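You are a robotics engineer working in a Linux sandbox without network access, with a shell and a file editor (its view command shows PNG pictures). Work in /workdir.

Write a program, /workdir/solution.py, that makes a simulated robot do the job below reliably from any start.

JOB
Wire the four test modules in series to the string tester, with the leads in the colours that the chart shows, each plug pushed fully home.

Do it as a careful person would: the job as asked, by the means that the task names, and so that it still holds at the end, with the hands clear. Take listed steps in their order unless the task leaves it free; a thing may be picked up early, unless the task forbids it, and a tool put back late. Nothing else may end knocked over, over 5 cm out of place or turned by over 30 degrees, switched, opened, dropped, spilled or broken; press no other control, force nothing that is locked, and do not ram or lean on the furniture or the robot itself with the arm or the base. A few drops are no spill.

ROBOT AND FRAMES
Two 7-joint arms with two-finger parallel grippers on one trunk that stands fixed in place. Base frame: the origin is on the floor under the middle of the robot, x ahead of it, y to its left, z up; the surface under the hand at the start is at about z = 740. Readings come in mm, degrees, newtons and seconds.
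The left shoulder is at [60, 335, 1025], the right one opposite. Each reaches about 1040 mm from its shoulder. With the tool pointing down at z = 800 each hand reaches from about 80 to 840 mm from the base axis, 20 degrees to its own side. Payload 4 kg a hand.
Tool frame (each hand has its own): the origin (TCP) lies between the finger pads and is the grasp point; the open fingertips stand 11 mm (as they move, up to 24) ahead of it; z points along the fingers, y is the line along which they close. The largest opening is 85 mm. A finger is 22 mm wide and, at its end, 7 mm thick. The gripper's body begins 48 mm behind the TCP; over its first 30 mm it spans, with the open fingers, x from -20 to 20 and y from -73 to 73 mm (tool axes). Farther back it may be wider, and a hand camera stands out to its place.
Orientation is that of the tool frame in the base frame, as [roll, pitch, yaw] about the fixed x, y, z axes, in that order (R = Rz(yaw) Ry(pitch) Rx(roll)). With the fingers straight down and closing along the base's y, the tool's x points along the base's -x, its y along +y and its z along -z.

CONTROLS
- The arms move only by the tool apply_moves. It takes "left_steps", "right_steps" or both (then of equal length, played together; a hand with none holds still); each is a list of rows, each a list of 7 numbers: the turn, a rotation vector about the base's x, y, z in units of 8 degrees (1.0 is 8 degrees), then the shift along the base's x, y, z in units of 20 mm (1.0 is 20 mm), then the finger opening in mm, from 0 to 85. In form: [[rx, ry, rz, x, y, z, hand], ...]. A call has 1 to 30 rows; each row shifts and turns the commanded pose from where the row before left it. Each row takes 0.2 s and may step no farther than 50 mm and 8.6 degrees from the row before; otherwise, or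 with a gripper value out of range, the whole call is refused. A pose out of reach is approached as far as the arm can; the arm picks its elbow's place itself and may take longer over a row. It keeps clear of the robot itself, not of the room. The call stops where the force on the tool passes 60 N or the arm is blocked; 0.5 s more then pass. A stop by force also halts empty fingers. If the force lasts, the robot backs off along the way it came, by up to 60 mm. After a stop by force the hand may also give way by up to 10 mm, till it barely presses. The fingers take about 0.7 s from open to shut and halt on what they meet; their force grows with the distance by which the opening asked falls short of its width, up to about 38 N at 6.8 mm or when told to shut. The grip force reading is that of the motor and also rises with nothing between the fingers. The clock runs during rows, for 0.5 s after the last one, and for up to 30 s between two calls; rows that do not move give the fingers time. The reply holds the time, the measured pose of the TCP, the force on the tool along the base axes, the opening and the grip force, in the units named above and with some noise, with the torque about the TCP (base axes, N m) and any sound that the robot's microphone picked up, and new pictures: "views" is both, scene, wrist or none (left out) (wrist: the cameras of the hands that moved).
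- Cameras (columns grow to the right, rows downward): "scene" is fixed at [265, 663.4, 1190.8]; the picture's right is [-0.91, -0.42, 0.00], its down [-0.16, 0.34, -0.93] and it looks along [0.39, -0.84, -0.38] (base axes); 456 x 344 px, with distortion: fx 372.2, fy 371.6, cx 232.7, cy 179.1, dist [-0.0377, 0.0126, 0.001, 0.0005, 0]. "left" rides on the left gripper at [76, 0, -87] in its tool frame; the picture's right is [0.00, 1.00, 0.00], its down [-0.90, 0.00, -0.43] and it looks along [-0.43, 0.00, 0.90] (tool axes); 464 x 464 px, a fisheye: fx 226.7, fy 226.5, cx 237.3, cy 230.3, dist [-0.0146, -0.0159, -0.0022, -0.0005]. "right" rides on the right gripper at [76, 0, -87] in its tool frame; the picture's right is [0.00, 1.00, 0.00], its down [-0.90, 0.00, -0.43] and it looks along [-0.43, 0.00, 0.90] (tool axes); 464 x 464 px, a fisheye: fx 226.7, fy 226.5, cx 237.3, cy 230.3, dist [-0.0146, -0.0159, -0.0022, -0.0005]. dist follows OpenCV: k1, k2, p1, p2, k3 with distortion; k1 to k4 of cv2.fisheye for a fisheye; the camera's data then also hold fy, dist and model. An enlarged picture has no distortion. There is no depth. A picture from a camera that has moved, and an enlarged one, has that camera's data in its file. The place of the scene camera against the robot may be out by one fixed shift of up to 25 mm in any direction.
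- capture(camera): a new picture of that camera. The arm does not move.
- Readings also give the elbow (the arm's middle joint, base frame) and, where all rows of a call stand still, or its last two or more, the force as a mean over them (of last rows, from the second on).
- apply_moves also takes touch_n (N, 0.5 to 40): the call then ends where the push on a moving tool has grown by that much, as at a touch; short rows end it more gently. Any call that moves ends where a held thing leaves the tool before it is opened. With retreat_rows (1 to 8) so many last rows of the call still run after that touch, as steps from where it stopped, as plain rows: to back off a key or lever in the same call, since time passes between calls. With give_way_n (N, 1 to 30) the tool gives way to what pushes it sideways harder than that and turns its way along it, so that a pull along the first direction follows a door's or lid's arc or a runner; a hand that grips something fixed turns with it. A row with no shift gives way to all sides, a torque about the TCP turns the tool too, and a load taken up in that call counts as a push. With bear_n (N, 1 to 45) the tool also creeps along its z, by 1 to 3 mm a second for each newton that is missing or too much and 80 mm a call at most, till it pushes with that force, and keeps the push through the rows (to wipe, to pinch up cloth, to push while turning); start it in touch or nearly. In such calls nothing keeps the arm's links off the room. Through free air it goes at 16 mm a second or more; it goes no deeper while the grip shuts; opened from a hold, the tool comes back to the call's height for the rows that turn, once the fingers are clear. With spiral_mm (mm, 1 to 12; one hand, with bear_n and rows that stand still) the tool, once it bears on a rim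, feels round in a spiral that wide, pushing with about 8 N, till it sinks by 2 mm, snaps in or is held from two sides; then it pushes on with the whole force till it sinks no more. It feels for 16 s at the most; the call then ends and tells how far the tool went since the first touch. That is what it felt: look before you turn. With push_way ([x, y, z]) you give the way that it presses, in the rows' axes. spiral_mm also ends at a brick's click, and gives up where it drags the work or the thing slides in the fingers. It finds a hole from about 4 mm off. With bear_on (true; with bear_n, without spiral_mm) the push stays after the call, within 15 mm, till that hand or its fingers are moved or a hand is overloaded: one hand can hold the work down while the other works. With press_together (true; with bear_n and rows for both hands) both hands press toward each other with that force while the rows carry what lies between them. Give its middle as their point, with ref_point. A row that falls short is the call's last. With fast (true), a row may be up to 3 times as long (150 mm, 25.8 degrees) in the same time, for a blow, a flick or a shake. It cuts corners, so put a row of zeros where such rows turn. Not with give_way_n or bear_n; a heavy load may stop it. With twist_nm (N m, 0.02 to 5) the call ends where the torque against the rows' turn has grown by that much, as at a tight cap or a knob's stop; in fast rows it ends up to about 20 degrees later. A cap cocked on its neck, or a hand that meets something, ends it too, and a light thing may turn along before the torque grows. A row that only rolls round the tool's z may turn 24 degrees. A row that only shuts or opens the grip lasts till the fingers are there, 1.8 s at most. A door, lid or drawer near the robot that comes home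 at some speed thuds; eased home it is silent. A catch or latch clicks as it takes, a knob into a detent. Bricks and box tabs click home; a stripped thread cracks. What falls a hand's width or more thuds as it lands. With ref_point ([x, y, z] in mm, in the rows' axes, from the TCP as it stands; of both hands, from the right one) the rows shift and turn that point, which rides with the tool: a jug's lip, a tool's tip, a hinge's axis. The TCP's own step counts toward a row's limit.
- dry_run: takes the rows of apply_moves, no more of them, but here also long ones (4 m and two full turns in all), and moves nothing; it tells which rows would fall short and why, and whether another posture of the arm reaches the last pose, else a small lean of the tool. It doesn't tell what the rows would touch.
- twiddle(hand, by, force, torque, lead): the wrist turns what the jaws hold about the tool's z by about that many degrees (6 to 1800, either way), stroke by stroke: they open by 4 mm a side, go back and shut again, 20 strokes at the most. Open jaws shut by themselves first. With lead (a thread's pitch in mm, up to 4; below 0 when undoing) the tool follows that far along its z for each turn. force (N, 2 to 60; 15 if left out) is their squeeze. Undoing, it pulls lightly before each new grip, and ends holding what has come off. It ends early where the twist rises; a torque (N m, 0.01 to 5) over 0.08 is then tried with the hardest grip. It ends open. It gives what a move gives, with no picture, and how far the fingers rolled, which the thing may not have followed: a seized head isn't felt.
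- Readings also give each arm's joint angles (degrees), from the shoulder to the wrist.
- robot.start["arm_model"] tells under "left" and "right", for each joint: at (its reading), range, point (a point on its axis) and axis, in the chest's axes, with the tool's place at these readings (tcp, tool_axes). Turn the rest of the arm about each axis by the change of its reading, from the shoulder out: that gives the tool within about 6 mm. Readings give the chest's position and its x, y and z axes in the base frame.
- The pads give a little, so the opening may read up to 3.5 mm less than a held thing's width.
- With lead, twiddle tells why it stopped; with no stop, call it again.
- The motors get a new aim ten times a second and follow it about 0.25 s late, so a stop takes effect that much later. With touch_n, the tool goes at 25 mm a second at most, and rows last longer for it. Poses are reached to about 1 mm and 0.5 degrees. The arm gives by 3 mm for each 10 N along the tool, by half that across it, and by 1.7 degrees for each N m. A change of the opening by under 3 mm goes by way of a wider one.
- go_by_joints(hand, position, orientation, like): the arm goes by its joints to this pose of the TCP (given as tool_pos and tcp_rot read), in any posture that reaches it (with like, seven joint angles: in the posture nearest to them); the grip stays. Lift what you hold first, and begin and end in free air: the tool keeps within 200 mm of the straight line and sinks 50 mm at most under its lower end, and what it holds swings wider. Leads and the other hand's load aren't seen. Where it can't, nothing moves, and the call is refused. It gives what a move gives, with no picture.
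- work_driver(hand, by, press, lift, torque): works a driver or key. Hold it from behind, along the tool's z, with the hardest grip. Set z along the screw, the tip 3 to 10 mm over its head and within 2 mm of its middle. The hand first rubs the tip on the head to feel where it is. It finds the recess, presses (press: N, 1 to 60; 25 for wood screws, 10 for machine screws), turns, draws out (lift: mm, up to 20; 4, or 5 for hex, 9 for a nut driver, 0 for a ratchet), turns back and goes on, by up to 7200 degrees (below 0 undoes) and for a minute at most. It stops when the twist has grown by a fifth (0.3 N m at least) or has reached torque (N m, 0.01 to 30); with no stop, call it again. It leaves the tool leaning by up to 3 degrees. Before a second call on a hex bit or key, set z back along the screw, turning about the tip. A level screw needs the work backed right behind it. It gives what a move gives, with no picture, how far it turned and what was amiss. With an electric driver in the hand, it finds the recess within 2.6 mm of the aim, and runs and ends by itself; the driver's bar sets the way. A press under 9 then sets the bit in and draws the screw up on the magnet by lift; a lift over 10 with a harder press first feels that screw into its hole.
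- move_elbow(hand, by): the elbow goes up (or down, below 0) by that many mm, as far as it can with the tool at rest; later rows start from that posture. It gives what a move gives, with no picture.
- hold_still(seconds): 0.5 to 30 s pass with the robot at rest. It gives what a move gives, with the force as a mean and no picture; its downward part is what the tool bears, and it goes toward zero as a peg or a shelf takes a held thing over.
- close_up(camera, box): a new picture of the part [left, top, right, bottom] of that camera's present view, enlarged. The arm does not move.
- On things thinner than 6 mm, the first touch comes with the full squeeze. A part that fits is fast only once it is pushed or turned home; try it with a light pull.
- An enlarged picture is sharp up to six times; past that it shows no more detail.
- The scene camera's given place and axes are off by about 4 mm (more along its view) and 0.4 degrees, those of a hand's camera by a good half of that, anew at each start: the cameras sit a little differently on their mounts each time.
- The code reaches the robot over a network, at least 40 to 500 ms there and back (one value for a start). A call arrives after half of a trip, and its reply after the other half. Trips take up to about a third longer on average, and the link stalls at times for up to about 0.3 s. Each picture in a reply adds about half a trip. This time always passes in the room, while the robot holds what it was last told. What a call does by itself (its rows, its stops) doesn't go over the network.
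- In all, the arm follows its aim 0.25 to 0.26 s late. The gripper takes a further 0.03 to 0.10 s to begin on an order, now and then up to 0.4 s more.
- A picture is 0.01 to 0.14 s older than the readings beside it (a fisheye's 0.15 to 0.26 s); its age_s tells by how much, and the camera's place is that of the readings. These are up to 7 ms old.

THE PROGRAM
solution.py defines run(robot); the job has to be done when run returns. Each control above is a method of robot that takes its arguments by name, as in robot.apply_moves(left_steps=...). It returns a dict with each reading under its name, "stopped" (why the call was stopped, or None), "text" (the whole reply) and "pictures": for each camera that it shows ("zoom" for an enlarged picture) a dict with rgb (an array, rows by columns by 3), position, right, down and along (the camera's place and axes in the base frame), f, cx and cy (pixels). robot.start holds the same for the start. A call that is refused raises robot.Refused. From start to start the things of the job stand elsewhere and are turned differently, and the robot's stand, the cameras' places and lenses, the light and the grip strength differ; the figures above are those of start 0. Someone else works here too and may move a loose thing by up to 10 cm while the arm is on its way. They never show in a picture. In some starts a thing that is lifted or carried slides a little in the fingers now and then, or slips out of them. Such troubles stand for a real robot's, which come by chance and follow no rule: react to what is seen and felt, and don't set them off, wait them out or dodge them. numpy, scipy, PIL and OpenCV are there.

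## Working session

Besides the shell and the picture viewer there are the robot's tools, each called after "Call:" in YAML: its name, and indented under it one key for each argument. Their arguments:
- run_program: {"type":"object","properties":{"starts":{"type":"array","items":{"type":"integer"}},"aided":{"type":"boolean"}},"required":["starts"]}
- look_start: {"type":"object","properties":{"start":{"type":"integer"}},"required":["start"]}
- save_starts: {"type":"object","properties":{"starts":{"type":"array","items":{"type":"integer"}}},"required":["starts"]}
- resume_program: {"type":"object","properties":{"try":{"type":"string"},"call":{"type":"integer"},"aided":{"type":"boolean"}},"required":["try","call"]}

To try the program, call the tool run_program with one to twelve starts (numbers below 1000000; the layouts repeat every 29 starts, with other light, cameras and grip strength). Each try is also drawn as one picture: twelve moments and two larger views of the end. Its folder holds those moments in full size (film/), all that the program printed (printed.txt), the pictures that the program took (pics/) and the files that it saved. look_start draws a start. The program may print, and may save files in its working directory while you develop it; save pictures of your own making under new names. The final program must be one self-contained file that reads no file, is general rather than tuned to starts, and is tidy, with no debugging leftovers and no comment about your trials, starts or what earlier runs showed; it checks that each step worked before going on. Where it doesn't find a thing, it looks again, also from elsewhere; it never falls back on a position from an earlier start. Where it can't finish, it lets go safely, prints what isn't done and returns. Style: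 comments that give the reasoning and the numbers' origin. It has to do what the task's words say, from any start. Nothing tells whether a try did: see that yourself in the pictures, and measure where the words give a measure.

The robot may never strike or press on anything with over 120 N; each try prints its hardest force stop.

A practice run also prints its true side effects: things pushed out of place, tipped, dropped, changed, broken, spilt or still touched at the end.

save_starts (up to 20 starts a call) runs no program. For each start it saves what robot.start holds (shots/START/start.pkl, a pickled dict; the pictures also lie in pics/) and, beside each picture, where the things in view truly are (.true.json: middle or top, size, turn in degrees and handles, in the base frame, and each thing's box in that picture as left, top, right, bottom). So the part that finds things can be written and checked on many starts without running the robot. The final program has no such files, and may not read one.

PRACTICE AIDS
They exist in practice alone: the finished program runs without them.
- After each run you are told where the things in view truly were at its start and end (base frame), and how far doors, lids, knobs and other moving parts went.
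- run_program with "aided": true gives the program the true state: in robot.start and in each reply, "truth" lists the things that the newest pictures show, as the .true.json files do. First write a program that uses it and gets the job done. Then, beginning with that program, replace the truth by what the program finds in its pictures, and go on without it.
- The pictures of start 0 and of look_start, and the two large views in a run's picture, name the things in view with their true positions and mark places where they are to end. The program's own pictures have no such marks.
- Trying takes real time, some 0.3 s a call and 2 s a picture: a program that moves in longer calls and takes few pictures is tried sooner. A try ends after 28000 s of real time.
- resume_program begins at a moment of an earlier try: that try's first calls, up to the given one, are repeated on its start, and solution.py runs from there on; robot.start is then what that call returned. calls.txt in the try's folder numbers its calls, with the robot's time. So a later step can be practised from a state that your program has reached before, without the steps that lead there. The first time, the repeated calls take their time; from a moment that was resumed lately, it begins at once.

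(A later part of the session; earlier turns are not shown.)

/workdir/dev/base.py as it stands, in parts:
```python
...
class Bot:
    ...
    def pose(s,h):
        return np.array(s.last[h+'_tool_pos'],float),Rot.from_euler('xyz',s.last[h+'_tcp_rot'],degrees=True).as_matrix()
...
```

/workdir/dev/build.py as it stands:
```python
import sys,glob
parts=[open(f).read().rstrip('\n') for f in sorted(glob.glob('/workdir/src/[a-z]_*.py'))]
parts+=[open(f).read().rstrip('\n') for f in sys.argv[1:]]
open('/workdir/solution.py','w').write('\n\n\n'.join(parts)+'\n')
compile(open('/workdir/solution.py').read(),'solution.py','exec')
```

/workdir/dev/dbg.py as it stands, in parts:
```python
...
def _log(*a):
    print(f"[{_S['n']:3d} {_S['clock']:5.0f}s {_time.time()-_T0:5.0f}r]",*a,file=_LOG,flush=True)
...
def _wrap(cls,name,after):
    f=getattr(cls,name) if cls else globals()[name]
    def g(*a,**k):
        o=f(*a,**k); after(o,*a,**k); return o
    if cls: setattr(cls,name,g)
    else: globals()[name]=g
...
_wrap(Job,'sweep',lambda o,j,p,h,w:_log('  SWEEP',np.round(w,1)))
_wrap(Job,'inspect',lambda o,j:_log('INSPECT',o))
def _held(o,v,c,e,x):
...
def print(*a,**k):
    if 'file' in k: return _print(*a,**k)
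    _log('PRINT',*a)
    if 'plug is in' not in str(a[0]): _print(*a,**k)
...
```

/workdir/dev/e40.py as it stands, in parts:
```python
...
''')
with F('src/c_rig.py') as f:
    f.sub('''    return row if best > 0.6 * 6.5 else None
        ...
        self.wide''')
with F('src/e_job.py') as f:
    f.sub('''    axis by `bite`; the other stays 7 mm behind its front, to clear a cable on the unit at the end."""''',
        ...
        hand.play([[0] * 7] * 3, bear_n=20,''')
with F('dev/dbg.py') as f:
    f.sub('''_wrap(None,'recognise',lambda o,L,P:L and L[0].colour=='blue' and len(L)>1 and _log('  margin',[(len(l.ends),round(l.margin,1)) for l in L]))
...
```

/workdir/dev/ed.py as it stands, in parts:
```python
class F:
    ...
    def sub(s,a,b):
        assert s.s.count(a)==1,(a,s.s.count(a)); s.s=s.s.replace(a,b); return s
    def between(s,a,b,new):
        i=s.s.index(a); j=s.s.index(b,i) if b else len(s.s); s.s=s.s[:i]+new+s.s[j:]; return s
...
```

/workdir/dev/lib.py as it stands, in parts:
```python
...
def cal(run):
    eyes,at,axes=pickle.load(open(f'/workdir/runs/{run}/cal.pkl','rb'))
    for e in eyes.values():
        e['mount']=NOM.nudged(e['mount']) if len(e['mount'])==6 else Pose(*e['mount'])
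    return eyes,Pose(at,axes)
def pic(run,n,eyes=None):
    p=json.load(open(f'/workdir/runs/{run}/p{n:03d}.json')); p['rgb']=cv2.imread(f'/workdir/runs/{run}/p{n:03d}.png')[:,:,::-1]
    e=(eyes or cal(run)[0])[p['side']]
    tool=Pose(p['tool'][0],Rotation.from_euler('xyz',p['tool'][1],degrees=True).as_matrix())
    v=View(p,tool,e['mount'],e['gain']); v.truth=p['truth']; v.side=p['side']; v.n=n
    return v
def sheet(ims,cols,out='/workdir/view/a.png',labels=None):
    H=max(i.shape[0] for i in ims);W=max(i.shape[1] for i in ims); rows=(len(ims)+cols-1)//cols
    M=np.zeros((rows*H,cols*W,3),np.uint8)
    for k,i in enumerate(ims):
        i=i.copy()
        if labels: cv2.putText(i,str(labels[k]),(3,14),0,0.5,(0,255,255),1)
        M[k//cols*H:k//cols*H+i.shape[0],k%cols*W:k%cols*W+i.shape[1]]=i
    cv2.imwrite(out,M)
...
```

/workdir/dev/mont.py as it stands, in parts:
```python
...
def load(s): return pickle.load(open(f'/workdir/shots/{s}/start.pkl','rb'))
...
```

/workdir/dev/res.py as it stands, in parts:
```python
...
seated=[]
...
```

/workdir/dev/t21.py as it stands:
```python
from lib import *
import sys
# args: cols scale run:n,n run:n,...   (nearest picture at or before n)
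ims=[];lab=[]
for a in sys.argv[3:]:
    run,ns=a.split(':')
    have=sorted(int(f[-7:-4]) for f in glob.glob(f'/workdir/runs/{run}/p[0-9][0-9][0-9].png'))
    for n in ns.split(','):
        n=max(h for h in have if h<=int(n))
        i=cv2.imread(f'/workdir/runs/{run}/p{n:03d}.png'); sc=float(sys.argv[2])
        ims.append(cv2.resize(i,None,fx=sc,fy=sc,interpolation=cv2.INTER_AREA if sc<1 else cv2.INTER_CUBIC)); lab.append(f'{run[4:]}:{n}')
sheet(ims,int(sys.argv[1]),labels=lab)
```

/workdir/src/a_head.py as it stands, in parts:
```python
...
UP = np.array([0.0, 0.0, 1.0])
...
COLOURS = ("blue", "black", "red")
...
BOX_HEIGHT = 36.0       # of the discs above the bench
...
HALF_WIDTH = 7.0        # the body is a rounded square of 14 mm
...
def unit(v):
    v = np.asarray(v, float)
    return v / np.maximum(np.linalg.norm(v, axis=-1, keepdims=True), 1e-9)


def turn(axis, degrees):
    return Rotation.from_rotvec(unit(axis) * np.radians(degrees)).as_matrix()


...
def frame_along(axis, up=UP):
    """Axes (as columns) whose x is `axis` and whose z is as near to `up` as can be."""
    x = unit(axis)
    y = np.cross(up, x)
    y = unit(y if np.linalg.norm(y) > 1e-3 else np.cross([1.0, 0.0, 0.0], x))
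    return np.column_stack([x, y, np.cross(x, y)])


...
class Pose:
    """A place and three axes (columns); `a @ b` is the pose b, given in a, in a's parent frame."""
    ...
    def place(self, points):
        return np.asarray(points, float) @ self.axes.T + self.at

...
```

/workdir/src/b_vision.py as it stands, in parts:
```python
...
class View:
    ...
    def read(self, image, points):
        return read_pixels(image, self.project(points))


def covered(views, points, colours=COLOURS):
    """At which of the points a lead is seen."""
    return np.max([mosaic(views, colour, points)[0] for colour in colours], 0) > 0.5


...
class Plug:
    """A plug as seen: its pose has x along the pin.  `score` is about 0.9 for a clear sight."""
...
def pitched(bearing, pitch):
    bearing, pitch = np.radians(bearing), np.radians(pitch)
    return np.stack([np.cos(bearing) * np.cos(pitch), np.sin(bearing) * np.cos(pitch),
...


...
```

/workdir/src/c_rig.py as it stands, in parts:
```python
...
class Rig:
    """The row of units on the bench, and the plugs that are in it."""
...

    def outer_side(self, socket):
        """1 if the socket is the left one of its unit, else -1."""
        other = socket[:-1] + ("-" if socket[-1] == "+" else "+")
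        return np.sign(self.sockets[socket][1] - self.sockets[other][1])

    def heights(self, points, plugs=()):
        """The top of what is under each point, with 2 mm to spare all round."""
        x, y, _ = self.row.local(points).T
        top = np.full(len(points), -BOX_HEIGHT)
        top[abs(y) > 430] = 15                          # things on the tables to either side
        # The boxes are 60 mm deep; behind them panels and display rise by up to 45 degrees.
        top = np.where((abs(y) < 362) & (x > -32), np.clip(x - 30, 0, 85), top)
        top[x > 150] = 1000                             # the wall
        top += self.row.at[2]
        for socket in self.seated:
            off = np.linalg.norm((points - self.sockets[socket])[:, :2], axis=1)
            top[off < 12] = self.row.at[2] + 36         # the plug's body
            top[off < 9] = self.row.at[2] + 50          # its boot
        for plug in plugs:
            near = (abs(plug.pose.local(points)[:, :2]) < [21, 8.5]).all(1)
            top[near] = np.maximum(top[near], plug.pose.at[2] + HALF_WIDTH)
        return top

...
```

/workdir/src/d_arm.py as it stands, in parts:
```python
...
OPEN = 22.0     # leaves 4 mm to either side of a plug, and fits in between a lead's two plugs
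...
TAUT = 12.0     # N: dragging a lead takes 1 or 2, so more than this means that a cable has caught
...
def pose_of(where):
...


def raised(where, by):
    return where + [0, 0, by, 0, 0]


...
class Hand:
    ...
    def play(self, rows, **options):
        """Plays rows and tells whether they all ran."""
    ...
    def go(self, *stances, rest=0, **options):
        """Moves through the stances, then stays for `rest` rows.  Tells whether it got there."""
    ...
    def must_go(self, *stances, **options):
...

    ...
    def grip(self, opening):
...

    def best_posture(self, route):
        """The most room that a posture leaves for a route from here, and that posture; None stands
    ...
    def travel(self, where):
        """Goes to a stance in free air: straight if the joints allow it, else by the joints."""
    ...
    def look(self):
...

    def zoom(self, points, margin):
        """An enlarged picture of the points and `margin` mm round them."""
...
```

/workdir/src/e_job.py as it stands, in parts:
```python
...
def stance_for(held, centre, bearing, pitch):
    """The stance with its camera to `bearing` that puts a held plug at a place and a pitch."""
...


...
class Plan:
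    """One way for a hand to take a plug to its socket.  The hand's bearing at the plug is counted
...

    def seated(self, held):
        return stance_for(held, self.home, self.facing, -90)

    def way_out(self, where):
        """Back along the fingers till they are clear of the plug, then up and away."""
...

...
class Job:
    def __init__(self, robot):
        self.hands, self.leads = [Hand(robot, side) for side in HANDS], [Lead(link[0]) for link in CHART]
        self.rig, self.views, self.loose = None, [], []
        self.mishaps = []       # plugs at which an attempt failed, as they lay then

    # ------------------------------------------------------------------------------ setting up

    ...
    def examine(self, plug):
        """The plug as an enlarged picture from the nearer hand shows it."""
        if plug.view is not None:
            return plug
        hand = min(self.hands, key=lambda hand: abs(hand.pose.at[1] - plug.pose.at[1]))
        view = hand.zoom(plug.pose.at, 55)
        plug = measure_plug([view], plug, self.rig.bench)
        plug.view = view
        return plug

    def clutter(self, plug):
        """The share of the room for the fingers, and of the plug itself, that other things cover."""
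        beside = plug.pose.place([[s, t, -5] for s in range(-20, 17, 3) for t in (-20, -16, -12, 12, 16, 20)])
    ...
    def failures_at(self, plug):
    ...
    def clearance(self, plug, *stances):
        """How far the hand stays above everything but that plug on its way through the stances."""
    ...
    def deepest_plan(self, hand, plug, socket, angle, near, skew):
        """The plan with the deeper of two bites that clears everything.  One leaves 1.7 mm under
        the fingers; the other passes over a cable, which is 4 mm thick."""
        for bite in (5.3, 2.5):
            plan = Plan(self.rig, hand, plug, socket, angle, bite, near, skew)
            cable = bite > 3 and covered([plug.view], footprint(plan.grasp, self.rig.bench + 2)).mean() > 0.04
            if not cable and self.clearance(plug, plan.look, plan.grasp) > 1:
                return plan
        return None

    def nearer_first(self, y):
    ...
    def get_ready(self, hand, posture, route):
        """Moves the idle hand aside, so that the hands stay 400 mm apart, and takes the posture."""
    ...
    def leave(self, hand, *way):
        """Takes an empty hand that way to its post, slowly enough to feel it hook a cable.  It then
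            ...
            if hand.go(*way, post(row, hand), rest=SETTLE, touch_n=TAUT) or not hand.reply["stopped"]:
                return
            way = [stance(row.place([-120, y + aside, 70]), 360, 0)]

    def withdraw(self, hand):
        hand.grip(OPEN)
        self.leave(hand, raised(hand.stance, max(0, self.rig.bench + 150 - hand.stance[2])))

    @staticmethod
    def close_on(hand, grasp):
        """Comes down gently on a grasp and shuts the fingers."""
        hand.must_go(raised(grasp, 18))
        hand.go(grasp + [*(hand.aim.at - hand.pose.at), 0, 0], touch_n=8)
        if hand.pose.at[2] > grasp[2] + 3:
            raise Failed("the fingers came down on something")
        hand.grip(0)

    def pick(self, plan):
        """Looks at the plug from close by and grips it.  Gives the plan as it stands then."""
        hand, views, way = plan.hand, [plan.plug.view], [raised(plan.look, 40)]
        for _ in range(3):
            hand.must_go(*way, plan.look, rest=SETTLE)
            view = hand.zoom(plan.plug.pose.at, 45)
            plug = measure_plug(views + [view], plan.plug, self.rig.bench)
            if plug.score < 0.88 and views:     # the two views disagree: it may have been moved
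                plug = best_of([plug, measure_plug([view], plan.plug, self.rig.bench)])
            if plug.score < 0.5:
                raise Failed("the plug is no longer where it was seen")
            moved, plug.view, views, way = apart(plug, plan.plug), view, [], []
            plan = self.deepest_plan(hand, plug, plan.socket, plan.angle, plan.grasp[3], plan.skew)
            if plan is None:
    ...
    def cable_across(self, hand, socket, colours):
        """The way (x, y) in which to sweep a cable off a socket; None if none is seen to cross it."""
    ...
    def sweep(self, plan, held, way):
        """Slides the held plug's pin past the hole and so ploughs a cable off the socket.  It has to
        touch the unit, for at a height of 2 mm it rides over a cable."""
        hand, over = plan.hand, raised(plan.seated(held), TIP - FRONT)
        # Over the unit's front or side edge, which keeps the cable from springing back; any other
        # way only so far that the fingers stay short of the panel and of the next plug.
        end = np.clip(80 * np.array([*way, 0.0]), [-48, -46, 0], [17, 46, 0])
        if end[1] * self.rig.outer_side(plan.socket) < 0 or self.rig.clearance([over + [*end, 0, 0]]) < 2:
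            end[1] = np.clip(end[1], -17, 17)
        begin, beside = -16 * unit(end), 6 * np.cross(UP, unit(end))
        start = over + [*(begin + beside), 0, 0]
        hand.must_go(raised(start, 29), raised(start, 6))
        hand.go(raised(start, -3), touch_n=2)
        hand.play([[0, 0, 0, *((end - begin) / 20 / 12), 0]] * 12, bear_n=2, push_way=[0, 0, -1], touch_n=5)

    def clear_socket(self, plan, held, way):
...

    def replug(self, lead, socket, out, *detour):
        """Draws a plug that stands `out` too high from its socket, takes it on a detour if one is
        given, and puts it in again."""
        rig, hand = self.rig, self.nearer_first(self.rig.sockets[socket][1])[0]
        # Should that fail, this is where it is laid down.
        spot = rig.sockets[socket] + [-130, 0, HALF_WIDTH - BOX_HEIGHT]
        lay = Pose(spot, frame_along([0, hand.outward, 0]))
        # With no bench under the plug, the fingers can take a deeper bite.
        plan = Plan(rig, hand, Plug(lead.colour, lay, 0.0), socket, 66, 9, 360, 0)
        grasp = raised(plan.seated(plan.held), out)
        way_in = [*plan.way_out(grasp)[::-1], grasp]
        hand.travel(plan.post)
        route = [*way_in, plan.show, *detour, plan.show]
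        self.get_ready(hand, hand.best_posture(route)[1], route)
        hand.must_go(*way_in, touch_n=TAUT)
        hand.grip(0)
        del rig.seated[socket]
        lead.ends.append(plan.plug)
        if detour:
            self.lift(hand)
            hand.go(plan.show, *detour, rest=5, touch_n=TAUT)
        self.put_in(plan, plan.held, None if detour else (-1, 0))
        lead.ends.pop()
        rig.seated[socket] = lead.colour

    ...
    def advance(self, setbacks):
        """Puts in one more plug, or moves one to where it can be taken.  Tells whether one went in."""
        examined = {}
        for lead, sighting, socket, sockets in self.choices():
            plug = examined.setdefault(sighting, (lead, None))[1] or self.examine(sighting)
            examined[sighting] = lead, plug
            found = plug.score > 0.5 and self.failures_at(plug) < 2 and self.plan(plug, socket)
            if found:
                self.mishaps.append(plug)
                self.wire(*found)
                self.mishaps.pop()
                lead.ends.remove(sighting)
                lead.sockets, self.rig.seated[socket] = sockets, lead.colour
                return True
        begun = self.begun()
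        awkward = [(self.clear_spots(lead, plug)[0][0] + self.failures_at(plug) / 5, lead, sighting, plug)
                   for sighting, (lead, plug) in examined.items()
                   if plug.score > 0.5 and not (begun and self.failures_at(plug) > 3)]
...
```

Call:
resume_program:
  try: "028_start71"
  call: 182
  aided: true

```text
start 71: the program ran to its end; ended at 470 s after 36 calls; force stops 0; side effects: link lead1 b is still touched; picture: runs/031_start71/film.png
truly, at the start (base frame, mm): black tester lead middle [536.0, 215.0, 745.0]; black banana plug middle [471.0, 349.0, 747.0], turned -170.0 degrees; black banana plug middle [525.0, 355.0, 747.0], turned -111.0 degrees; red tester lead middle [469.0, -54.0, 743.0]; red banana plug middle [501.0, -195.0, 747.0], turned 161.0 degrees; red banana plug middle [540.0, -180.0, 747.0], turned 61.0 degrees; blue link lead middle [557.0, 262.0, 744.0]; blue banana plug middle [574.0, 383.0, 747.0], turned 156.0 degrees; blue banana plug middle [615.0, 369.0, 747.0], turned 145.0 degrees; blue link lead middle [573.0, -67.0, 743.0]; blue banana plug middle [544.0, 51.0, 747.0], turned 147.0 degrees; blue banana plug middle [586.0, 54.0, 747.0], turned 82.0 degrees; blue link lead middle [650.0, -163.0, 761.0]; blue banana plug middle [588.0, -258.0, 747.0], turned 137.0 degrees; blue banana plug middle [624.0, -280.0, 747.0], turned 125.0 degrees
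truly, at the end (base frame, mm): black tester lead middle [743.0, 197.0, 834.0]; black banana plug middle [698.0, 70.0, 790.0], turned 2.0 degrees; black banana plug middle [698.0, 315.0, 790.0], turned 0.0 degrees; red tester lead middle [469.0, -54.0, 743.0]; red banana plug middle [501.0, -195.0, 747.0], turned 161.0 degrees; red banana plug middle [540.0, -180.0, 747.0], turned 61.0 degrees; blue link lead middle [711.0, 247.0, 817.0]; blue banana plug middle [698.0, 365.0, 790.0], turned 1.0 degrees; blue banana plug middle [698.0, 225.0, 790.0], turned 0.0 degrees; blue link lead middle [667.0, -117.0, 805.0]; blue banana plug middle [596.0, -11.0, 749.0], turned 25.0 degrees; blue banana plug middle [592.0, -87.0, 837.0], turned 3.0 degrees; blue link lead middle [699.0, -155.0, 809.0]; blue banana plug middle [698.0, -275.0, 790.0], turned 179.0 degrees; blue banana plug middle [698.0, -135.0, 790.0], turned 179.0 degrees; folded teal t-shirt middle [442.0, 728.0, 769.0], turned -89.0 degrees
real 563
```

```bash
cd /workdir; for r in runs/030* runs/031*; do grep -E " X |CABLE|held|push " $r/dbg.txt | cut -c1-150; ls $r/p0*.png | sed 's#.*/p0*##; s/.png//' | tr '\n' ','; echo; done
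```

```text
[  4   262s     4r]   held [-1.49  0.15 -1.09] [0.   3.64 0.68] blue[ 644.6 -184.1  835.5] b-178 p-59 s0.97 err[-0.4 -0.1  0.5]
[  6   266s    10r] X touch tip [  6.5 -16.4   0.4] F [0.2, 0.2, 1.0] stopped in row 1 (right hand): the force on the tool changed by as much as was a
[  7   269s    16r] X swept tip [ 5.9 46.3 -0.1] F [0.0, -0.5, -0.7] None
[ 10   276s    35r]   held [ 0.8   0.93 -1.22] [ 0.   -2.16  3.67] blue[ 645.3 -187.   833.2] b-172 p-56 s0.97 err[0.3 0.  0.2]
[ 11   276s    35r]   CABLE module 3 - [-0.63 -0.78]
[ 15   284s    49r]    >> apply_moves the right tool went since the first touch: [-0.4, -2.4, -11.6] | heard: snap | stopped in row 3 (right hand): it
[ 15   284s    49r]   push True off [ 0.53 -0.16 -0.03] tilt [ 2.59 -2.99] F [-0.1, -0.4, 1.6] w 14.3 SNAP [790.0]
2,3,4,10,11,16,17,18,
[  4   389s   382r]   held [1.33 0.15 2.62] [-0.02 -3.35  0.2 ] blue[594.1 -84.  833.7] b-180 p-51 s0.81 err[ 0.1  0.  -0.3]
[  6   394s   390r] X touch tip [  6.  -16.6  -1.1] F [-0.3, 0.6, 0.6] stopped in row 1 (right hand): the force on the tool changed by as much as was 
[  7   397s   399r] X swept tip [ 5.8 45.9 -2.4] F [-1.8, -0.4, -0.8] None
[ 10   405s   418r]   held [-0.22  0.    0.  ] [-0.   -0.3   0.13] blue[589.9 -85.3 835.9] b-180 p-51 s1.00 err[-0.1 -0.3 -1.1]
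[ 14   420s   451r]    >> apply_moves the right tool went since the first touch: [0.3, -0.8, -4.9] | stopped in row 3 (right hand): it sank and bears 
[ 14   420s   451r]   push False off [ 0.08 -0.63  0.19] tilt [ 0.35 -0.36] F [0.4, 0.0, 1.8] w 13.9  [792.0]
[ 17   428s   469r]   held [-0.93 -0.15 -0.08] [-0.   -0.44 -0.94] blue[590.  -85.7 836.4] b179 p-51 s1.00 err[-0.   0.3 -1.6]
[ 18   428s   470r]   CABLE module 3 - [-0.73  0.68]
[ 20   432s   478r] X touch tip [  6.2 -14.6  -1.4] F [0.8, 0.0, 0.8] stopped in row 1 (right hand): the force on the tool changed by as much as was a
[ 21   435s   487r] X swept tip [ 5.2 48.  -2.1] F [0.5, 0.0, -0.6] None
[ 24   443s   505r]   held [-0.67  0.03  0.21] [-0.   -0.71  0.48] blue[592.7 -86.2 837.2] b180 p-50 s1.00 err[-0.3 -0.2 -0.8]
[ 25   443s   506r]   CABLE module 3 - [-0.75  0.66]
[ 29   461s   543r]    >> apply_moves the right tool went since the first touch: [0.2, -0.5, -4.4] | stopped in row 3 (right hand): it sank and bears 
[ 29   461s   543r]   push False off [ 0.22 -0.53  0.55] tilt [0.69 0.28] F [1.3, -0.4, 1.3] w 13.9  [792.0]
[ 32   468s   559r]   held [-0.85 -0.07  0.06] [ 0.    0.19 -0.59] blue[591.3 -86.7 836.7] b179 p-50 s1.00 err[ 0.3 -0.7 -0.3]
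[ 33   468s   560r]   CABLE module 3 - [-0.75  0.66]
2,3,4,10,11,17,18,24,25,32,33,34,35,36,
```

```bash
cd /workdir/dev; python3 t21.py 4 0.7 030_start65:11,17 031_start71:11,18,25,33,35,36
```

```text
(no output)
```

View /workdir/view/a.png

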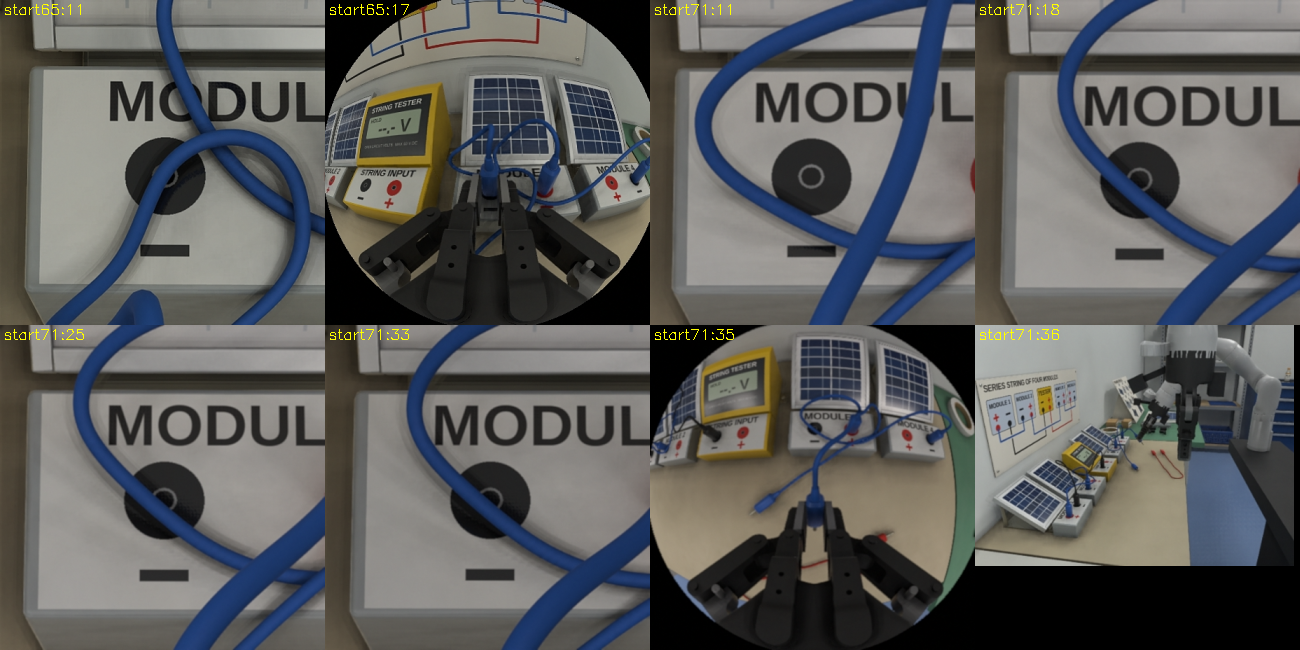

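```bash
cd /workdir; cat > dev/x3.py <<'EOF'
def _work(j):
    socket,blocked='module 3 +','module 3 -'
    rig=j.rig; hand=j.hands[1]; _S['verbose']=False
    lay=Pose(rig.sockets[socket]+[-130,0,HALF_WIDTH-BOX_HEIGHT],frame_along([0,hand.outward,0]))
    way=rig.outer_side(blocked)
    a,b=[Plan(rig,hand,Plug('blue',lay,0.0),socket,66,9,360,way*s) for s in (-28,28)]
    A,B=a.seated(a.held),b.seated(b.held)
    _log('X clear',rig.clearance([A]),rig.clearance([B]))
    hand.travel(a.post); j.cable_across(hand,blocked,COLOURS); hand.zoom(rig.sockets[socket],110)
    way_in=[*a.way_out(A)[::-1],A]
    j.get_ready(hand,hand.best_posture([*way_in,B,*b.way_out(B)])[1],way_in)
    hand.must_go(*way_in,touch_n=TAUT)
    for k in range(5):
        hand.grip(0); _log('X w',hand.width,hand.reply['right_force'])
        hand.go(*np.linspace(A,B,4)[1:]); _log('X turned',hand.width,hand.reply['right_force'])
        hand.grip(OPEN)
        hand.go(*np.linspace(B,A,4)[1:],rest=2); hand.look()
        _log('X',[(t['centre'],t.get('turn')) for t in _S['truth'] if 'plug' in t['name'] and abs(t['centre'][1]-rig.sockets[socket][1])<9])
    j.leave(hand,*a.way_out(A)); j.cable_across(hand,blocked,COLOURS); hand.zoom(rig.sockets[socket],110)
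Job.work=_work
Job.clear_off=lambda j:None
EOF
python3 dev/res.py 028_start71 155 dev/x3.py
```

```text
['module 3 +', 'module 4 -', 'module 2 -', 'module 1 +', 'module 1 -', 'tester -']
```

Call:
resume_program:
  try: "028_start71"
  call: 155
  aided: true

```text
start 71: the program ran to its end; ended at 415 s after 40 calls; force stops 0; side effects: none; picture: runs/032_start71/film.png
truly, at the start (base frame, mm): black tester lead middle [536.0, 215.0, 745.0]; black banana plug middle [471.0, 349.0, 747.0], turned -170.0 degrees; black banana plug middle [525.0, 355.0, 747.0], turned -111.0 degrees; red tester lead middle [469.0, -54.0, 743.0]; red banana plug middle [501.0, -195.0, 747.0], turned 161.0 degrees; red banana plug middle [540.0, -180.0, 747.0], turned 61.0 degrees; blue link lead middle [557.0, 262.0, 744.0]; blue banana plug middle [574.0, 383.0, 747.0], turned 156.0 degrees; blue banana plug middle [615.0, 369.0, 747.0], turned 145.0 degrees; blue link lead middle [573.0, -67.0, 743.0]; blue banana plug middle [544.0, 51.0, 747.0], turned 147.0 degrees; blue banana plug middle [586.0, 54.0, 747.0], turned 82.0 degrees; blue link lead middle [650.0, -163.0, 761.0]; blue banana plug middle [588.0, -258.0, 747.0], turned 137.0 degrees; blue banana plug middle [624.0, -280.0, 747.0], turned 125.0 degrees
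truly, at the end (base frame, mm): black tester lead middle [743.0, 197.0, 834.0]; black banana plug middle [698.0, 70.0, 790.0], turned 2.0 degrees; black banana plug middle [698.0, 315.0, 790.0], turned 0.0 degrees; red tester lead middle [469.0, -54.0, 743.0]; red banana plug middle [501.0, -195.0, 747.0], turned 161.0 degrees; red banana plug middle [540.0, -180.0, 747.0], turned 61.0 degrees; blue link lead middle [711.0, 247.0, 817.0]; blue banana plug middle [698.0, 365.0, 790.0], turned 1.0 degrees; blue banana plug middle [698.0, 225.0, 790.0], turned 0.0 degrees; blue link lead middle [573.0, -67.0, 743.0]; blue banana plug middle [544.0, 51.0, 747.0], turned 147.0 degrees; blue banana plug middle [586.0, 54.0, 747.0], turned 82.0 degrees; blue link lead middle [665.0, -180.0, 810.0]; blue banana plug middle [698.0, -275.0, 790.0], turned 179.0 degrees; blue banana plug middle [698.0, -135.0, 790.0], turned 84.0 degrees; corner cap middle [517.0, -500.0, 747.0], turned 4.0 degrees
real 476
```

```bash
cd /workdir; for r in runs/032*; do grep -E " X |CABLE|held|push |>>" $r/dbg.txt | cut -c1-150; ns=$(ls $r/p0*.png | sed 's#.*/p0*##; s/.png//' | tail -n +3 | head -9 | tr '\n' ',' | sed 's/,$//'); done; cd dev; python3 t21.py 5 0.62 032_start71:$ns
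```

```text
[  3   336s   345r] X clear -28.983147641294636 -28.983147641294636
[  5   338s   348r]   CABLE module 3 - [-0.29  0.96]
[ 10   361s   369r] X w 15.7 [-0.5, 1.9, 0.0]
[ 11   364s   376r] X turned 15.7 [2.7, 1.9, -0.2]
[ 14   368s   385r] X [([698.0, -135.0, 790.0], None)]
[ 15   369s   387r] X w 14.1 [1.5, 2.4, 0.7]
[ 16   372s   393r] X turned 14.1 [1.7, 1.1, 2.3]
[ 19   376s   401r] X [([698.0, -135.0, 790.0], None)]
[ 20   377s   404r] X w 16.6 [-0.4, -0.2, 0.3]
[ 21   380s   409r] X turned 16.6 [1.3, -0.6, 1.0]
[ 24   384s   418r] X [([698.0, -135.0, 790.0], None)]
[ 25   386s   420r] X w 14.6 [-1.0, -0.1, 0.4]
[ 26   388s   427r] X turned 13.9 [1.5, -0.9, 0.2]
[ 29   392s   436r] X [([698.0, -135.0, 790.0], None)]
[ 30   394s   438r] X w 16.3 [-0.6, 0.4, -0.5]
[ 31   396s   444r] X turned 16.3 [3.3, -0.5, -0.6]
[ 34   400s   454r] X [([698.0, -135.0, 790.0], None)]
```

View /workdir/view/a.png

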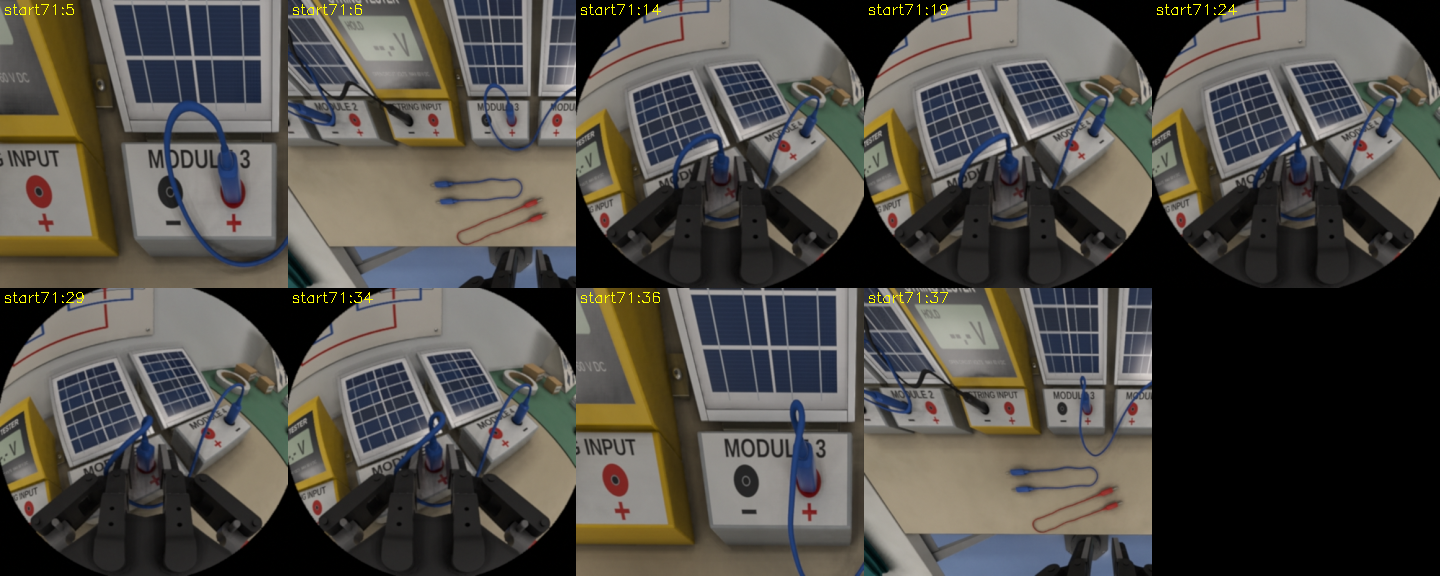

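```bash
cd /workdir; ls runs/028_start68/film; cd dev; python3 - <<'EOF'
import cv2,glob,numpy as np
fs=sorted(glob.glob('/workdir/runs/028_start68/film/*'))
ims=[]
for f in (fs[7],fs[8]):
    i=cv2.imread(f); h,w=i.shape[:2]; print(f,i.shape)
    c=i[int(.15*h):int(.85*h),int(.0*w):int(.55*w)]; ims.append(cv2.resize(c,(480,460),interpolation=cv2.INTER_CUBIC))
for n in (194,206,223,254,312,363):
    i=cv2.imread(f'/workdir/runs/028_start68/p{n:03d}.png')
    if i is not None: ims.append(cv2.resize(i[150:380,120:360],(480,460),interpolation=cv2.INTER_CUBIC))
ims=[cv2.resize(i,(340,326)) for i in ims]
cv2.imwrite('/workdir/view/a.png',np.vstack([np.hstack(ims[:4]),np.hstack(ims[4:8])]))
EOF
```

```text
00_0s.png
01_39s.png
02_77s.png
03_125s.png
04_191s.png
05_276s.png
06_353s.png
07_495s.png
08_694s.png
09_856s.png
10_1008s.png
11_1127s.png
/workdir/runs/028_start68/film/07_495s.png (400, 640, 3)
/workdir/runs/028_start68/film/08_694s.png (400, 640, 3)
```

View /workdir/view/a.png

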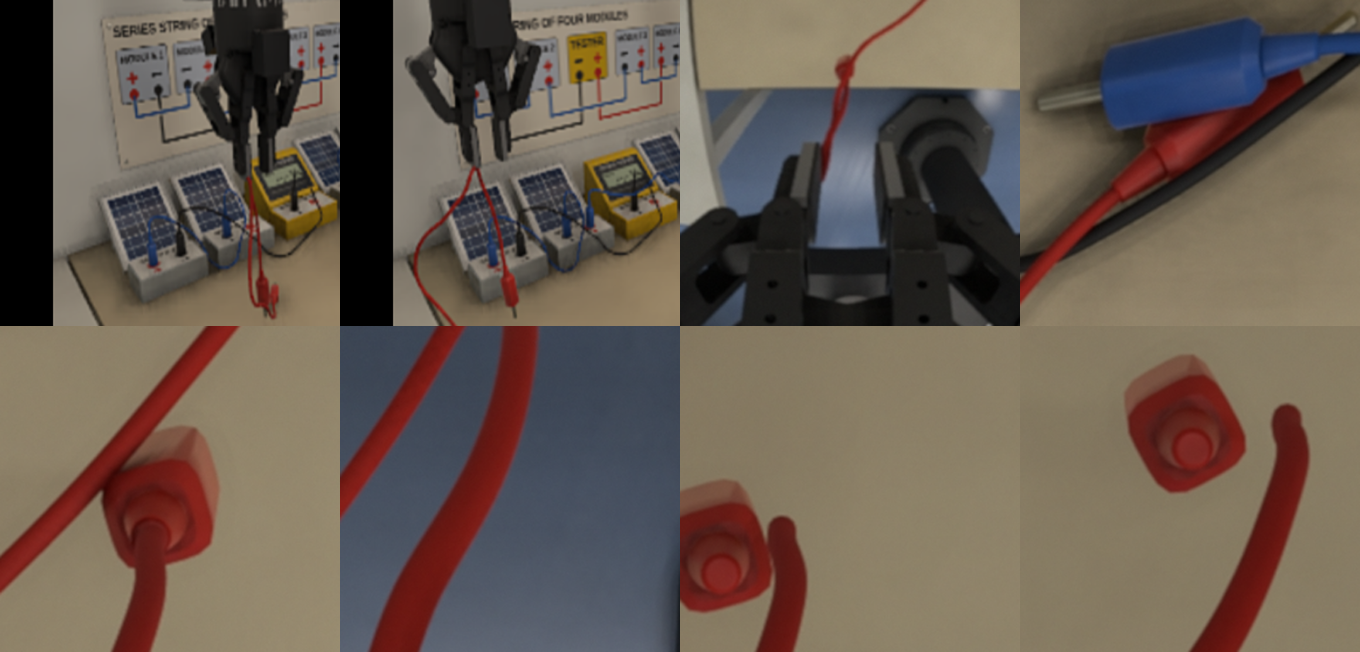

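```bash
cd /workdir; cat dev/lib.py | head -50; grep -B3 "picked" runs/028_start68/dbg.txt | sed -n 1,8p | cut -c1-150
```

```text
import sys,glob,json,pickle,re,os
sys.path.insert(0,'/workdir/dev')
for f in sorted(glob.glob('/workdir/src/[a-y]_*.py')): exec(compile(open(f).read(),f,'exec'))
from geo import load,truth,loadpic
np.set_printoptions(precision=2,suppress=True,linewidth=200)
def eye0(): return {'mount':np.zeros(6),'gain':np.ones(3)}
def draw(view,poses,sc=2,parts=('body','boot','pin')):
    im=cv2.resize(np.clip(view.rgb,0,255).astype(np.uint8)[:,:,::-1],None,fx=sc,fy=sc,interpolation=cv2.INTER_CUBIC)
    for pose in poses:
        pts,_=outline(view,pose,parts)
        for u,v in (view.project(pose.place(pts))+.5)*sc-.5: cv2.circle(im,(int(u*8),int(v*8)),9,(0,255,0),-1,cv2.LINE_AA,3)
    return im
NOM=Pose([76,0,-87],Rotation.from_rotvec(np.radians([-19.95,-19.95,88.43])).as_matrix())
def cal(run):
    eyes,at,axes=pickle.load(open(f'/workdir/runs/{run}/cal.pkl','rb'))
    for e in eyes.values():
        e['mount']=NOM.nudged(e['mount']) if len(e['mount'])==6 else Pose(*e['mount'])
    return eyes,Pose(at,axes)
def pic(run,n,eyes=None):
    p=json.load(open(f'/workdir/runs/{run}/p{n:03d}.json')); p['rgb']=cv2.imread(f'/workdir/runs/{run}/p{n:03d}.png')[:,:,::-1]
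    e=(eyes or cal(run)[0])[p['side']]
    tool=Pose(p['tool'][0],Rotation.from_euler('xyz',p['tool'][1],degrees=True).as_matrix())
    v=View(p,tool,e['mount'],e['gain']); v.truth=p['truth']; v.side=p['side']; v.n=n
    return v
def sheet(ims,cols,out='/workdir/view/a.png',labels=None):
    H=max(i.shape[0] for i in ims);W=max(i.shape[1] for i in ims); rows=(len(ims)+cols-1)//cols
    M=np.zeros((rows*H,cols*W,3),np.uint8)
    for k,i in enumerate(ims):
        i=i.copy()
        if labels: cv2.putText(i,str(labels[k]),(3,14),0,0.5,(0,255,255),1)
        M[k//cols*H:k//cols*H+i.shape[0],k%cols*W:k%cols*W+i.shape[1]]=i
    cv2.imwrite(out,M)
def logs(run,key):
    return [(int(l[1:4]),l) for l in open(f'/workdir/runs/{run}/dbg.txt') if key in l]

[ 29    46s    36r]   plan module 3 + right 66 0 [ 626. -240.  768.  428.   24.] repose
[ 31    50s    38r]    joints right [ -7.  44. -63.  80.  43.  77. -57.] -> [ -6.  42. -60.  80.  40.  75. -55.]
[ 33    53s    41r]   measure 2 blue[ 621.3 -251.3  747.8] b-113 p-0 s1.00 err[0.3 0.7 0.8]
[ 36    56s    44r]   picked w 14.2 err [-0.37  0.57 -0.91] (66, 5.3)
--
[ 50    87s    84r]   plan module 4 - right 66 0 [ 602. -202.  768.  422.   24.] repose
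[ 52    92s    87r]    joints right [ 31.  29.  10.  82.  -3.  65. -22.] -> [ 30.  29.   9.  81.  -3.  65. -22.]
[ 54    94s    89r]   measure 2 blue[ 596.3 -213.6  748. ] b-118 p0 s1.00 err[ 0.3 -0.6  0. ]
```

```bash
cd /workdir/dev; cat > t42.py <<'EOF'
from lib import *
ims=[];lab=[];N=0
for d in sorted(glob.glob('/workdir/runs/02[348]_*')+glob.glob('/workdir/runs/019_*')+glob.glob('/workdir/runs/020_*')):
    run=d.split('/')[-1]
    if not os.path.exists(d+'/cal.pkl'): continue
    eyes,row=cal(run); L=open(d+'/dbg.txt').read().split('\n'); last=None
    for i,l in enumerate(L):
        m=re.search(r'\[ *(\d+) .*measure \d (\w+)\[(.*?)\] b(-?\d+) p(-?\d+)',l)
        if m: last=m
        if ('picked' in l or 'came down' in l) and last and int(l[1:4])-int(last[1])<=5:
            m=last; last=None; N+=1
            try: v=pic(run,int(m[1]),eyes)
            except Exception as e: continue
            P=Pose([float(x) for x in m[3].split()],frame_along(pitched(float(m[4]),float(m[5]))))
            fl=P.place([[[s,t,4] for s in range(-18,13,1)] for t in (-10,10)])
            c=covered([v],fl).sum(1)
            top=covered([v],P.place([[s,0,7] for s in range(-18,13,1)]),set(COLOURS)-{m[2]}).sum()
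            if c.min()>=2 or top>=2:
                z=P.at[2]-row.at[2]+36
                nxt=next((x for x in L[i:] if 'push ' in x or 'PRINT' in x),'')
                print(run,m[1],c,top,'z%.1f'%z,l[22:70],'|',nxt[22:70])
                ims.append(cv2.resize(np.clip(v.rgb,0,255).astype(np.uint8)[:,:,::-1],(230,230))); lab.append(f'{run[4:]}:{m[1]}')
print(N); sheet(ims,6,labels=lab)
EOF
python3 t42.py
```

```text
023_start45 32 [17  6] 0 z6.9 picked w 14.0 err [-0.62 -0.85  0.18] (66, 2.3) | push True off [ 0.19 -0.2  -0.3 ] tilt [ 1.93 -0
024_start52 174 [17  8] 0 z8.4 picked w 14.7 err [ 0.03 -1.74  1.47] (66, 2.3) | push True off [ 0.41  0.71 -0.24] tilt [2.73 0.6
024_start54 136 [25 28] 0 z7.3 picked w 15.8 err [ 0.73 -1.95 -1.19] (66, 2.3) | push True off [ 0.53 -0.34 -0.96] tilt [1.73 0.3
024_start54 398 [20  4] 8 z35.8 INT Trying again: the fingers came down on somet | INT Trying again: the fingers came down on somet
028_start59 182 [4 8] 0 z7.6 picked w 16.3 err [-0.43  0.76  0.91] (66, 2.5) | push True off [ 1.39  0.19 -0.92] tilt [2.51 0.2
028_start64 301 [0 8] 2 z6.9 picked w 14.0 err [ 0.35 -1.11 -1.3 ] (66, 2.5) | push True off [ 0.28  0.29 -0.28] tilt [ 1.81 -0
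028_start66 74 [27  2] 0 z7.3 picked w 14.1 err [-0.04  0.05  0.14] (66, 2.5) | push True off [ 0.19  0.46 -0.5 ] tilt [1.52 0.2
028_start68 180 [1 6] 7 z7.0 picked w 14.3 err [ 0.99 -0.76  3.  ] (78, 2.5) | INT Trying again: the left hand was stopped: sto
028_start68 215 [19 18] 4 z15.6 INT Trying again: the fingers came down on somet | INT Trying again: the fingers came down on somet
028_start70 110 [8 7] 0 z6.8 picked w 14.2 err [-0.24 -0.74  0.26] (66, 5.3) | push True off [-0.37  0.11 -1.06] tilt [1.55 0.1
028_start70 151 [7 7] 0 z7.5 picked w 14.1 err [ 0.87 -1.41 -0.2 ] (66, 2.5) | push True off [ 0.5   0.02 -1.61] tilt [1.05 0.5
379
```

View /workdir/view/a.png

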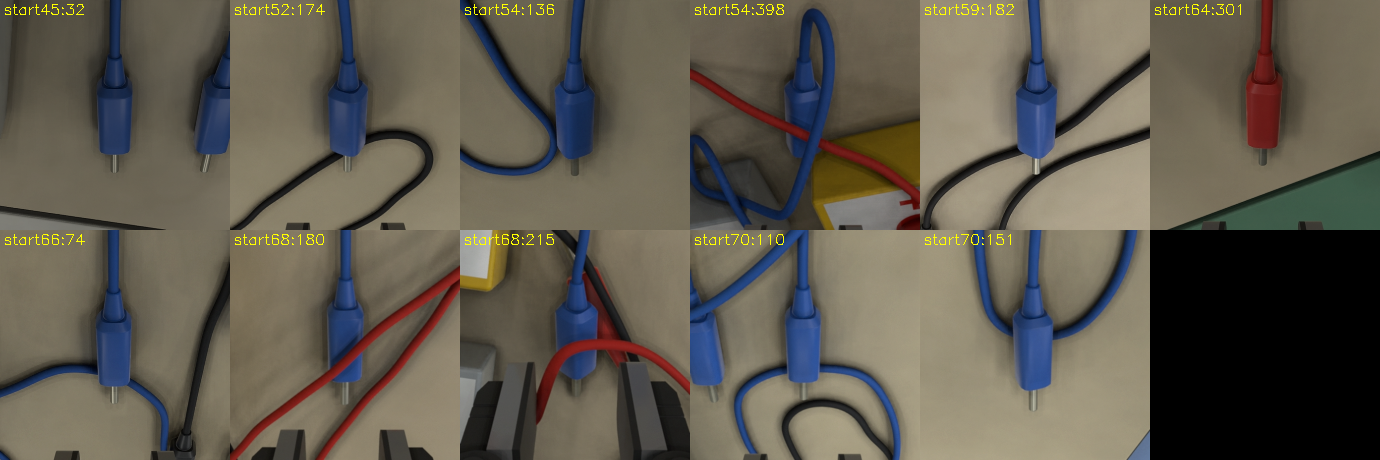

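```bash
cd /workdir/dev; cat > e41.py <<'EOF'
from ed import F
with F('src/c_rig.py') as f:
    f.between('    def outer_side(','    def heights(','''    @staticmethod
    def neighbour(socket):
        """The other socket of the same unit."""
        return socket[:-1] + ("-" if socket[-1] == "+" else "+")

    def outer_side(self, socket):
        """1 if the socket is the left one of its unit, else -1."""
        return np.sign(self.sockets[socket][1] - self.sockets[self.neighbour(socket)][1])

    def under_a_disc(self, point):
        """Whether a point is inside a unit at a socket, where a disc and its sign can pass for a plug."""
        return any(np.linalg.norm((point - hole)[:2]) < 15 and point[2] < hole[2] + 4
                   for hole in self.sockets.values())

''')
with F('src/e_job.py') as f:
    f.sub('''    def seated(self, held):
        return stance_for(held, self.home, self.facing, -90)
''','''    def seated(self, held, swing=0):
        return stance_for(held, self.home, self.facing + swing, -90)
''')
    f.sub('''        self.mishaps = []       # plugs at which an attempt failed, as they lay then
''','''        self.mishaps = []       # plugs at which an attempt failed, as they lay then
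        self.untwisted = set()  # sockets whose plug has been turned in them
''')
    f.sub('''        plug.view = view
        return plug
''','''        plug.view = view
        if self.rig.under_a_disc(plug.pose.at):
            plug.score = 0.0
        return plug
''')
    f.sub('''        the fingers; the other passes over a cable, which is 4 mm thick."""
''','''        the fingers; the other passes over a cable, which is 4 mm thick.  There is none if a cable
        lies across the plug, for the fingers would pinch it and drag its lead along."""
        top = plug.pose.place([[s, 0, HALF_WIDTH] for s in range(-18, 13)])
        if covered([plug.view], top, set(COLOURS) - {plug.colour}).sum() > 3:
            return None
''')
    f.sub('''        if hand.pose.at[2] > grasp[2] + 3:
''','''        if hand.pose.at[2] > grasp[2] + 2.5:        # the arm is good to 1.5 mm; a cable is 4 mm thick
''')
    f.sub('''        begin, beside = -16 * unit(end), 6 * np.cross(UP, unit(end))
        start = over + [*(begin + beside), 0, 0]
''','''        # It passes behind the hole rather than in front, as that is where a cable comes down.
        begin, beside = -16 * unit(end), 6 * np.cross(UP, unit(end)) * (-1 if end[1] > 0 else 1)
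        start = over + [*(begin + beside), 0, 0]
''')
    f.sub('''        hand.play([[0, 0, 0, *((end - begin) / 20 / 12), 0]] * 12, bear_n=2, push_way=[0, 0, -1], touch_n=5)
''','''        # Sliding takes up to 5 N; much more would lever the plug out of the fingers.
        hand.play([[0, 0, 0, *((end - begin) / 20 / 12), 0]] * 12, bear_n=2, push_way=[0, 0, -1], touch_n=9)
''')
    f.between('    def replug(','        hand.grip(0)\n        del rig.seated','''    def plan_from(self, socket):
        """A plan for the plug that is in a socket.  With no bench under it, the fingers can take a
        deeper bite.  If it is drawn out and will not go back, it is laid down 130 mm in front."""
        hole = self.rig.sockets[socket]
        hand = self.nearer_first(hole[1])[0]
        lay = Pose(hole + [-130, 0, HALF_WIDTH - BOX_HEIGHT], frame_along([0, hand.outward, 0]))
        return Plan(self.rig, hand, Plug(self.rig.seated[socket], lay, 0.0), socket, 66, 9, 360, 0)

    def reach_in(self, plan, grasp, *onward):
        """Takes the open fingers round a plug in its socket, in a posture with room to go onward."""
        hand, way_in = plan.hand, [*plan.way_out(grasp)[::-1], grasp]
        route = [*way_in, *onward]
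        hand.travel(plan.post)
        self.get_ready(hand, hand.best_posture(route)[1], route)
        hand.must_go(*way_in, touch_n=TAUT)

    def in_the_way(self, socket, plug):
        """Whether the unit's other plug may be keeping this one out, with a cable yet to be untwisted."""
        other, hand = self.rig.neighbour(socket), self.nearer_first(self.rig.sockets[socket][1])[0]
        if other not in self.rig.seated or other in self.untwisted:
            return False
        return self.failures_at(plug) > 0 or self.cable_across(hand, socket, [self.rig.seated[other]]) is not None

    def untwist(self, socket):
        """Turns a plug in its socket, so that its cable swings off the unit and to the front.

        Standing both plugs up twists a lead by nearly a full turn.  Its cable then leans over the
        next socket and springs back if it is pushed away.  Five strokes take out 280 degrees."""
        self.untwisted.add(socket)
        plan = self.plan_from(socket)
        hand, side = plan.hand, self.rig.outer_side(socket)
        stroke = [plan.seated(plan.held, swing * side) for swing in np.linspace(28, -28, 9)]
        self.reach_in(plan, *stroke)
        for _ in range(5):
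            hand.grip(0)
            hand.must_go(*stroke[1:])
            hand.grip(OPEN)
            hand.must_go(*stroke[-2::-1])
        self.leave(hand, *plan.way_out(stroke[0]))

    def replug(self, lead, socket, out, *detour):
        """Draws a plug that stands `out` too high from its socket, takes it on a detour if one is
        given, and puts it in again."""
        plan = self.plan_from(socket)
        rig, hand = self.rig, plan.hand
        self.reach_in(plan, raised(plan.seated(plan.held), out), plan.show, *detour, plan.show)
''')
    f.sub('''        """Puts in one more plug, or moves one to where it can be taken.  Tells whether one went in."""''',
          '''        """Puts in one more plug, or clears the way for one.  Tells whether one went in."""''')
    f.sub('''            if found:
                self.mishaps.append(plug)
''','''            if found and self.in_the_way(socket, plug):
                self.untwist(self.rig.neighbour(socket))
                return False
            if found:
                self.mishaps.append(plug)
''')
with F('dev/dbg.py') as f:
    f.sub("_wrap(Job,'inspect'","_wrap(Job,'untwist',lambda o,j,s:(_log('  UNTWIST',s),_print('untwist')))\n_wrap(Job,'inspect'")
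with F('dev/lg.sh') as f:
    f.sub("REPLUG|","REPLUG|UNTWIST|")
EOF
python3 e41.py; cat > t43.py <<'EOF'
from lib import *
class R: start=pickle.load(open('/workdir/shots/0/start.pkl','rb'))
j=Job(R)
for X in (698,748):
  for Y in (-105,-5,95):
    j.rig=Rig(Pose([X,Y,776],np.eye(3)),np.array([1,0,0,1,0,1,0,1,1,0.])); out=[]
    for s in j.rig.sockets:
        j.rig.seated={k:'blue' for k in j.rig.sockets}
        plan=j.plan_from(s); h=plan.hand; side=j.rig.outer_side(s)
        del j.rig.seated[s]; del j.rig.seated[j.rig.neighbour(s)]
        stroke=[plan.seated(plan.held,w*side) for w in np.linspace(28,-28,9)]
        h.stance=plan.post; h.aim=pose_of(plan.post); h.posture=np.zeros(7)
        route=[*plan.way_out(stroke[0])[::-1],*stroke]
        out.append(f"{s[-3:]} {h.best_posture(route)[0]:.0f}/{j.rig.clearance(between(route,20)):.0f}")
    print(X,Y,' | '.join(out))
EOF
python3 t43.py
```

```text
698 -105 1 + 20/7 | 1 - 19/7 | 2 + 15/7 | 2 - 22/7 | r + 26/7 | r - 15/7 | 3 + 21/7 | 3 - 20/7 | 4 + 21/7 | 4 - 21/7
698 -5 1 + 20/7 | 1 - 21/7 | 2 + 20/7 | 2 - 24/7 | r + 21/7 | r - 19/7 | 3 + 23/7 | 3 - 20/7 | 4 + 21/7 | 4 - 19/7
698 95 1 + 21/7 | 1 - 21/7 | 2 + 20/7 | 2 - 21/7 | r + 17/7 | r - 27/7 | 3 + 21/7 | 3 - 18/7 | 4 + 19/7 | 4 - 22/7
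748 -105 1 + 20/7 | 1 - 21/7 | 2 + 20/7 | 2 - 20/7 | r + 32/7 | r - 14/7 | 3 + 30/7 | 3 - 23/7 | 4 + 28/7 | 4 - 27/7
748 -5 1 + 30/7 | 1 - 23/7 | 2 + 29/7 | 2 - 32/7 | r + 25/7 | r - 22/7 | 3 + 31/7 | 3 - 29/7 | 4 + 24/7 | 4 - 24/7
748 95 1 + 21/7 | 1 - 27/7 | 2 + 22/7 | 2 - 30/7 | r + 18/7 | r - 32/7 | 3 + 30/7 | 3 - 23/7 | 4 + 23/7 | 4 - 31/7
```

```bash
cd /workdir; python3 dev/res.py 028_start68 173
```

```text
['module 3 +', 'module 4 -', 'module 2 -', 'module 1 +', 'tester -', 'module 1 -', 'module 3 -']
```

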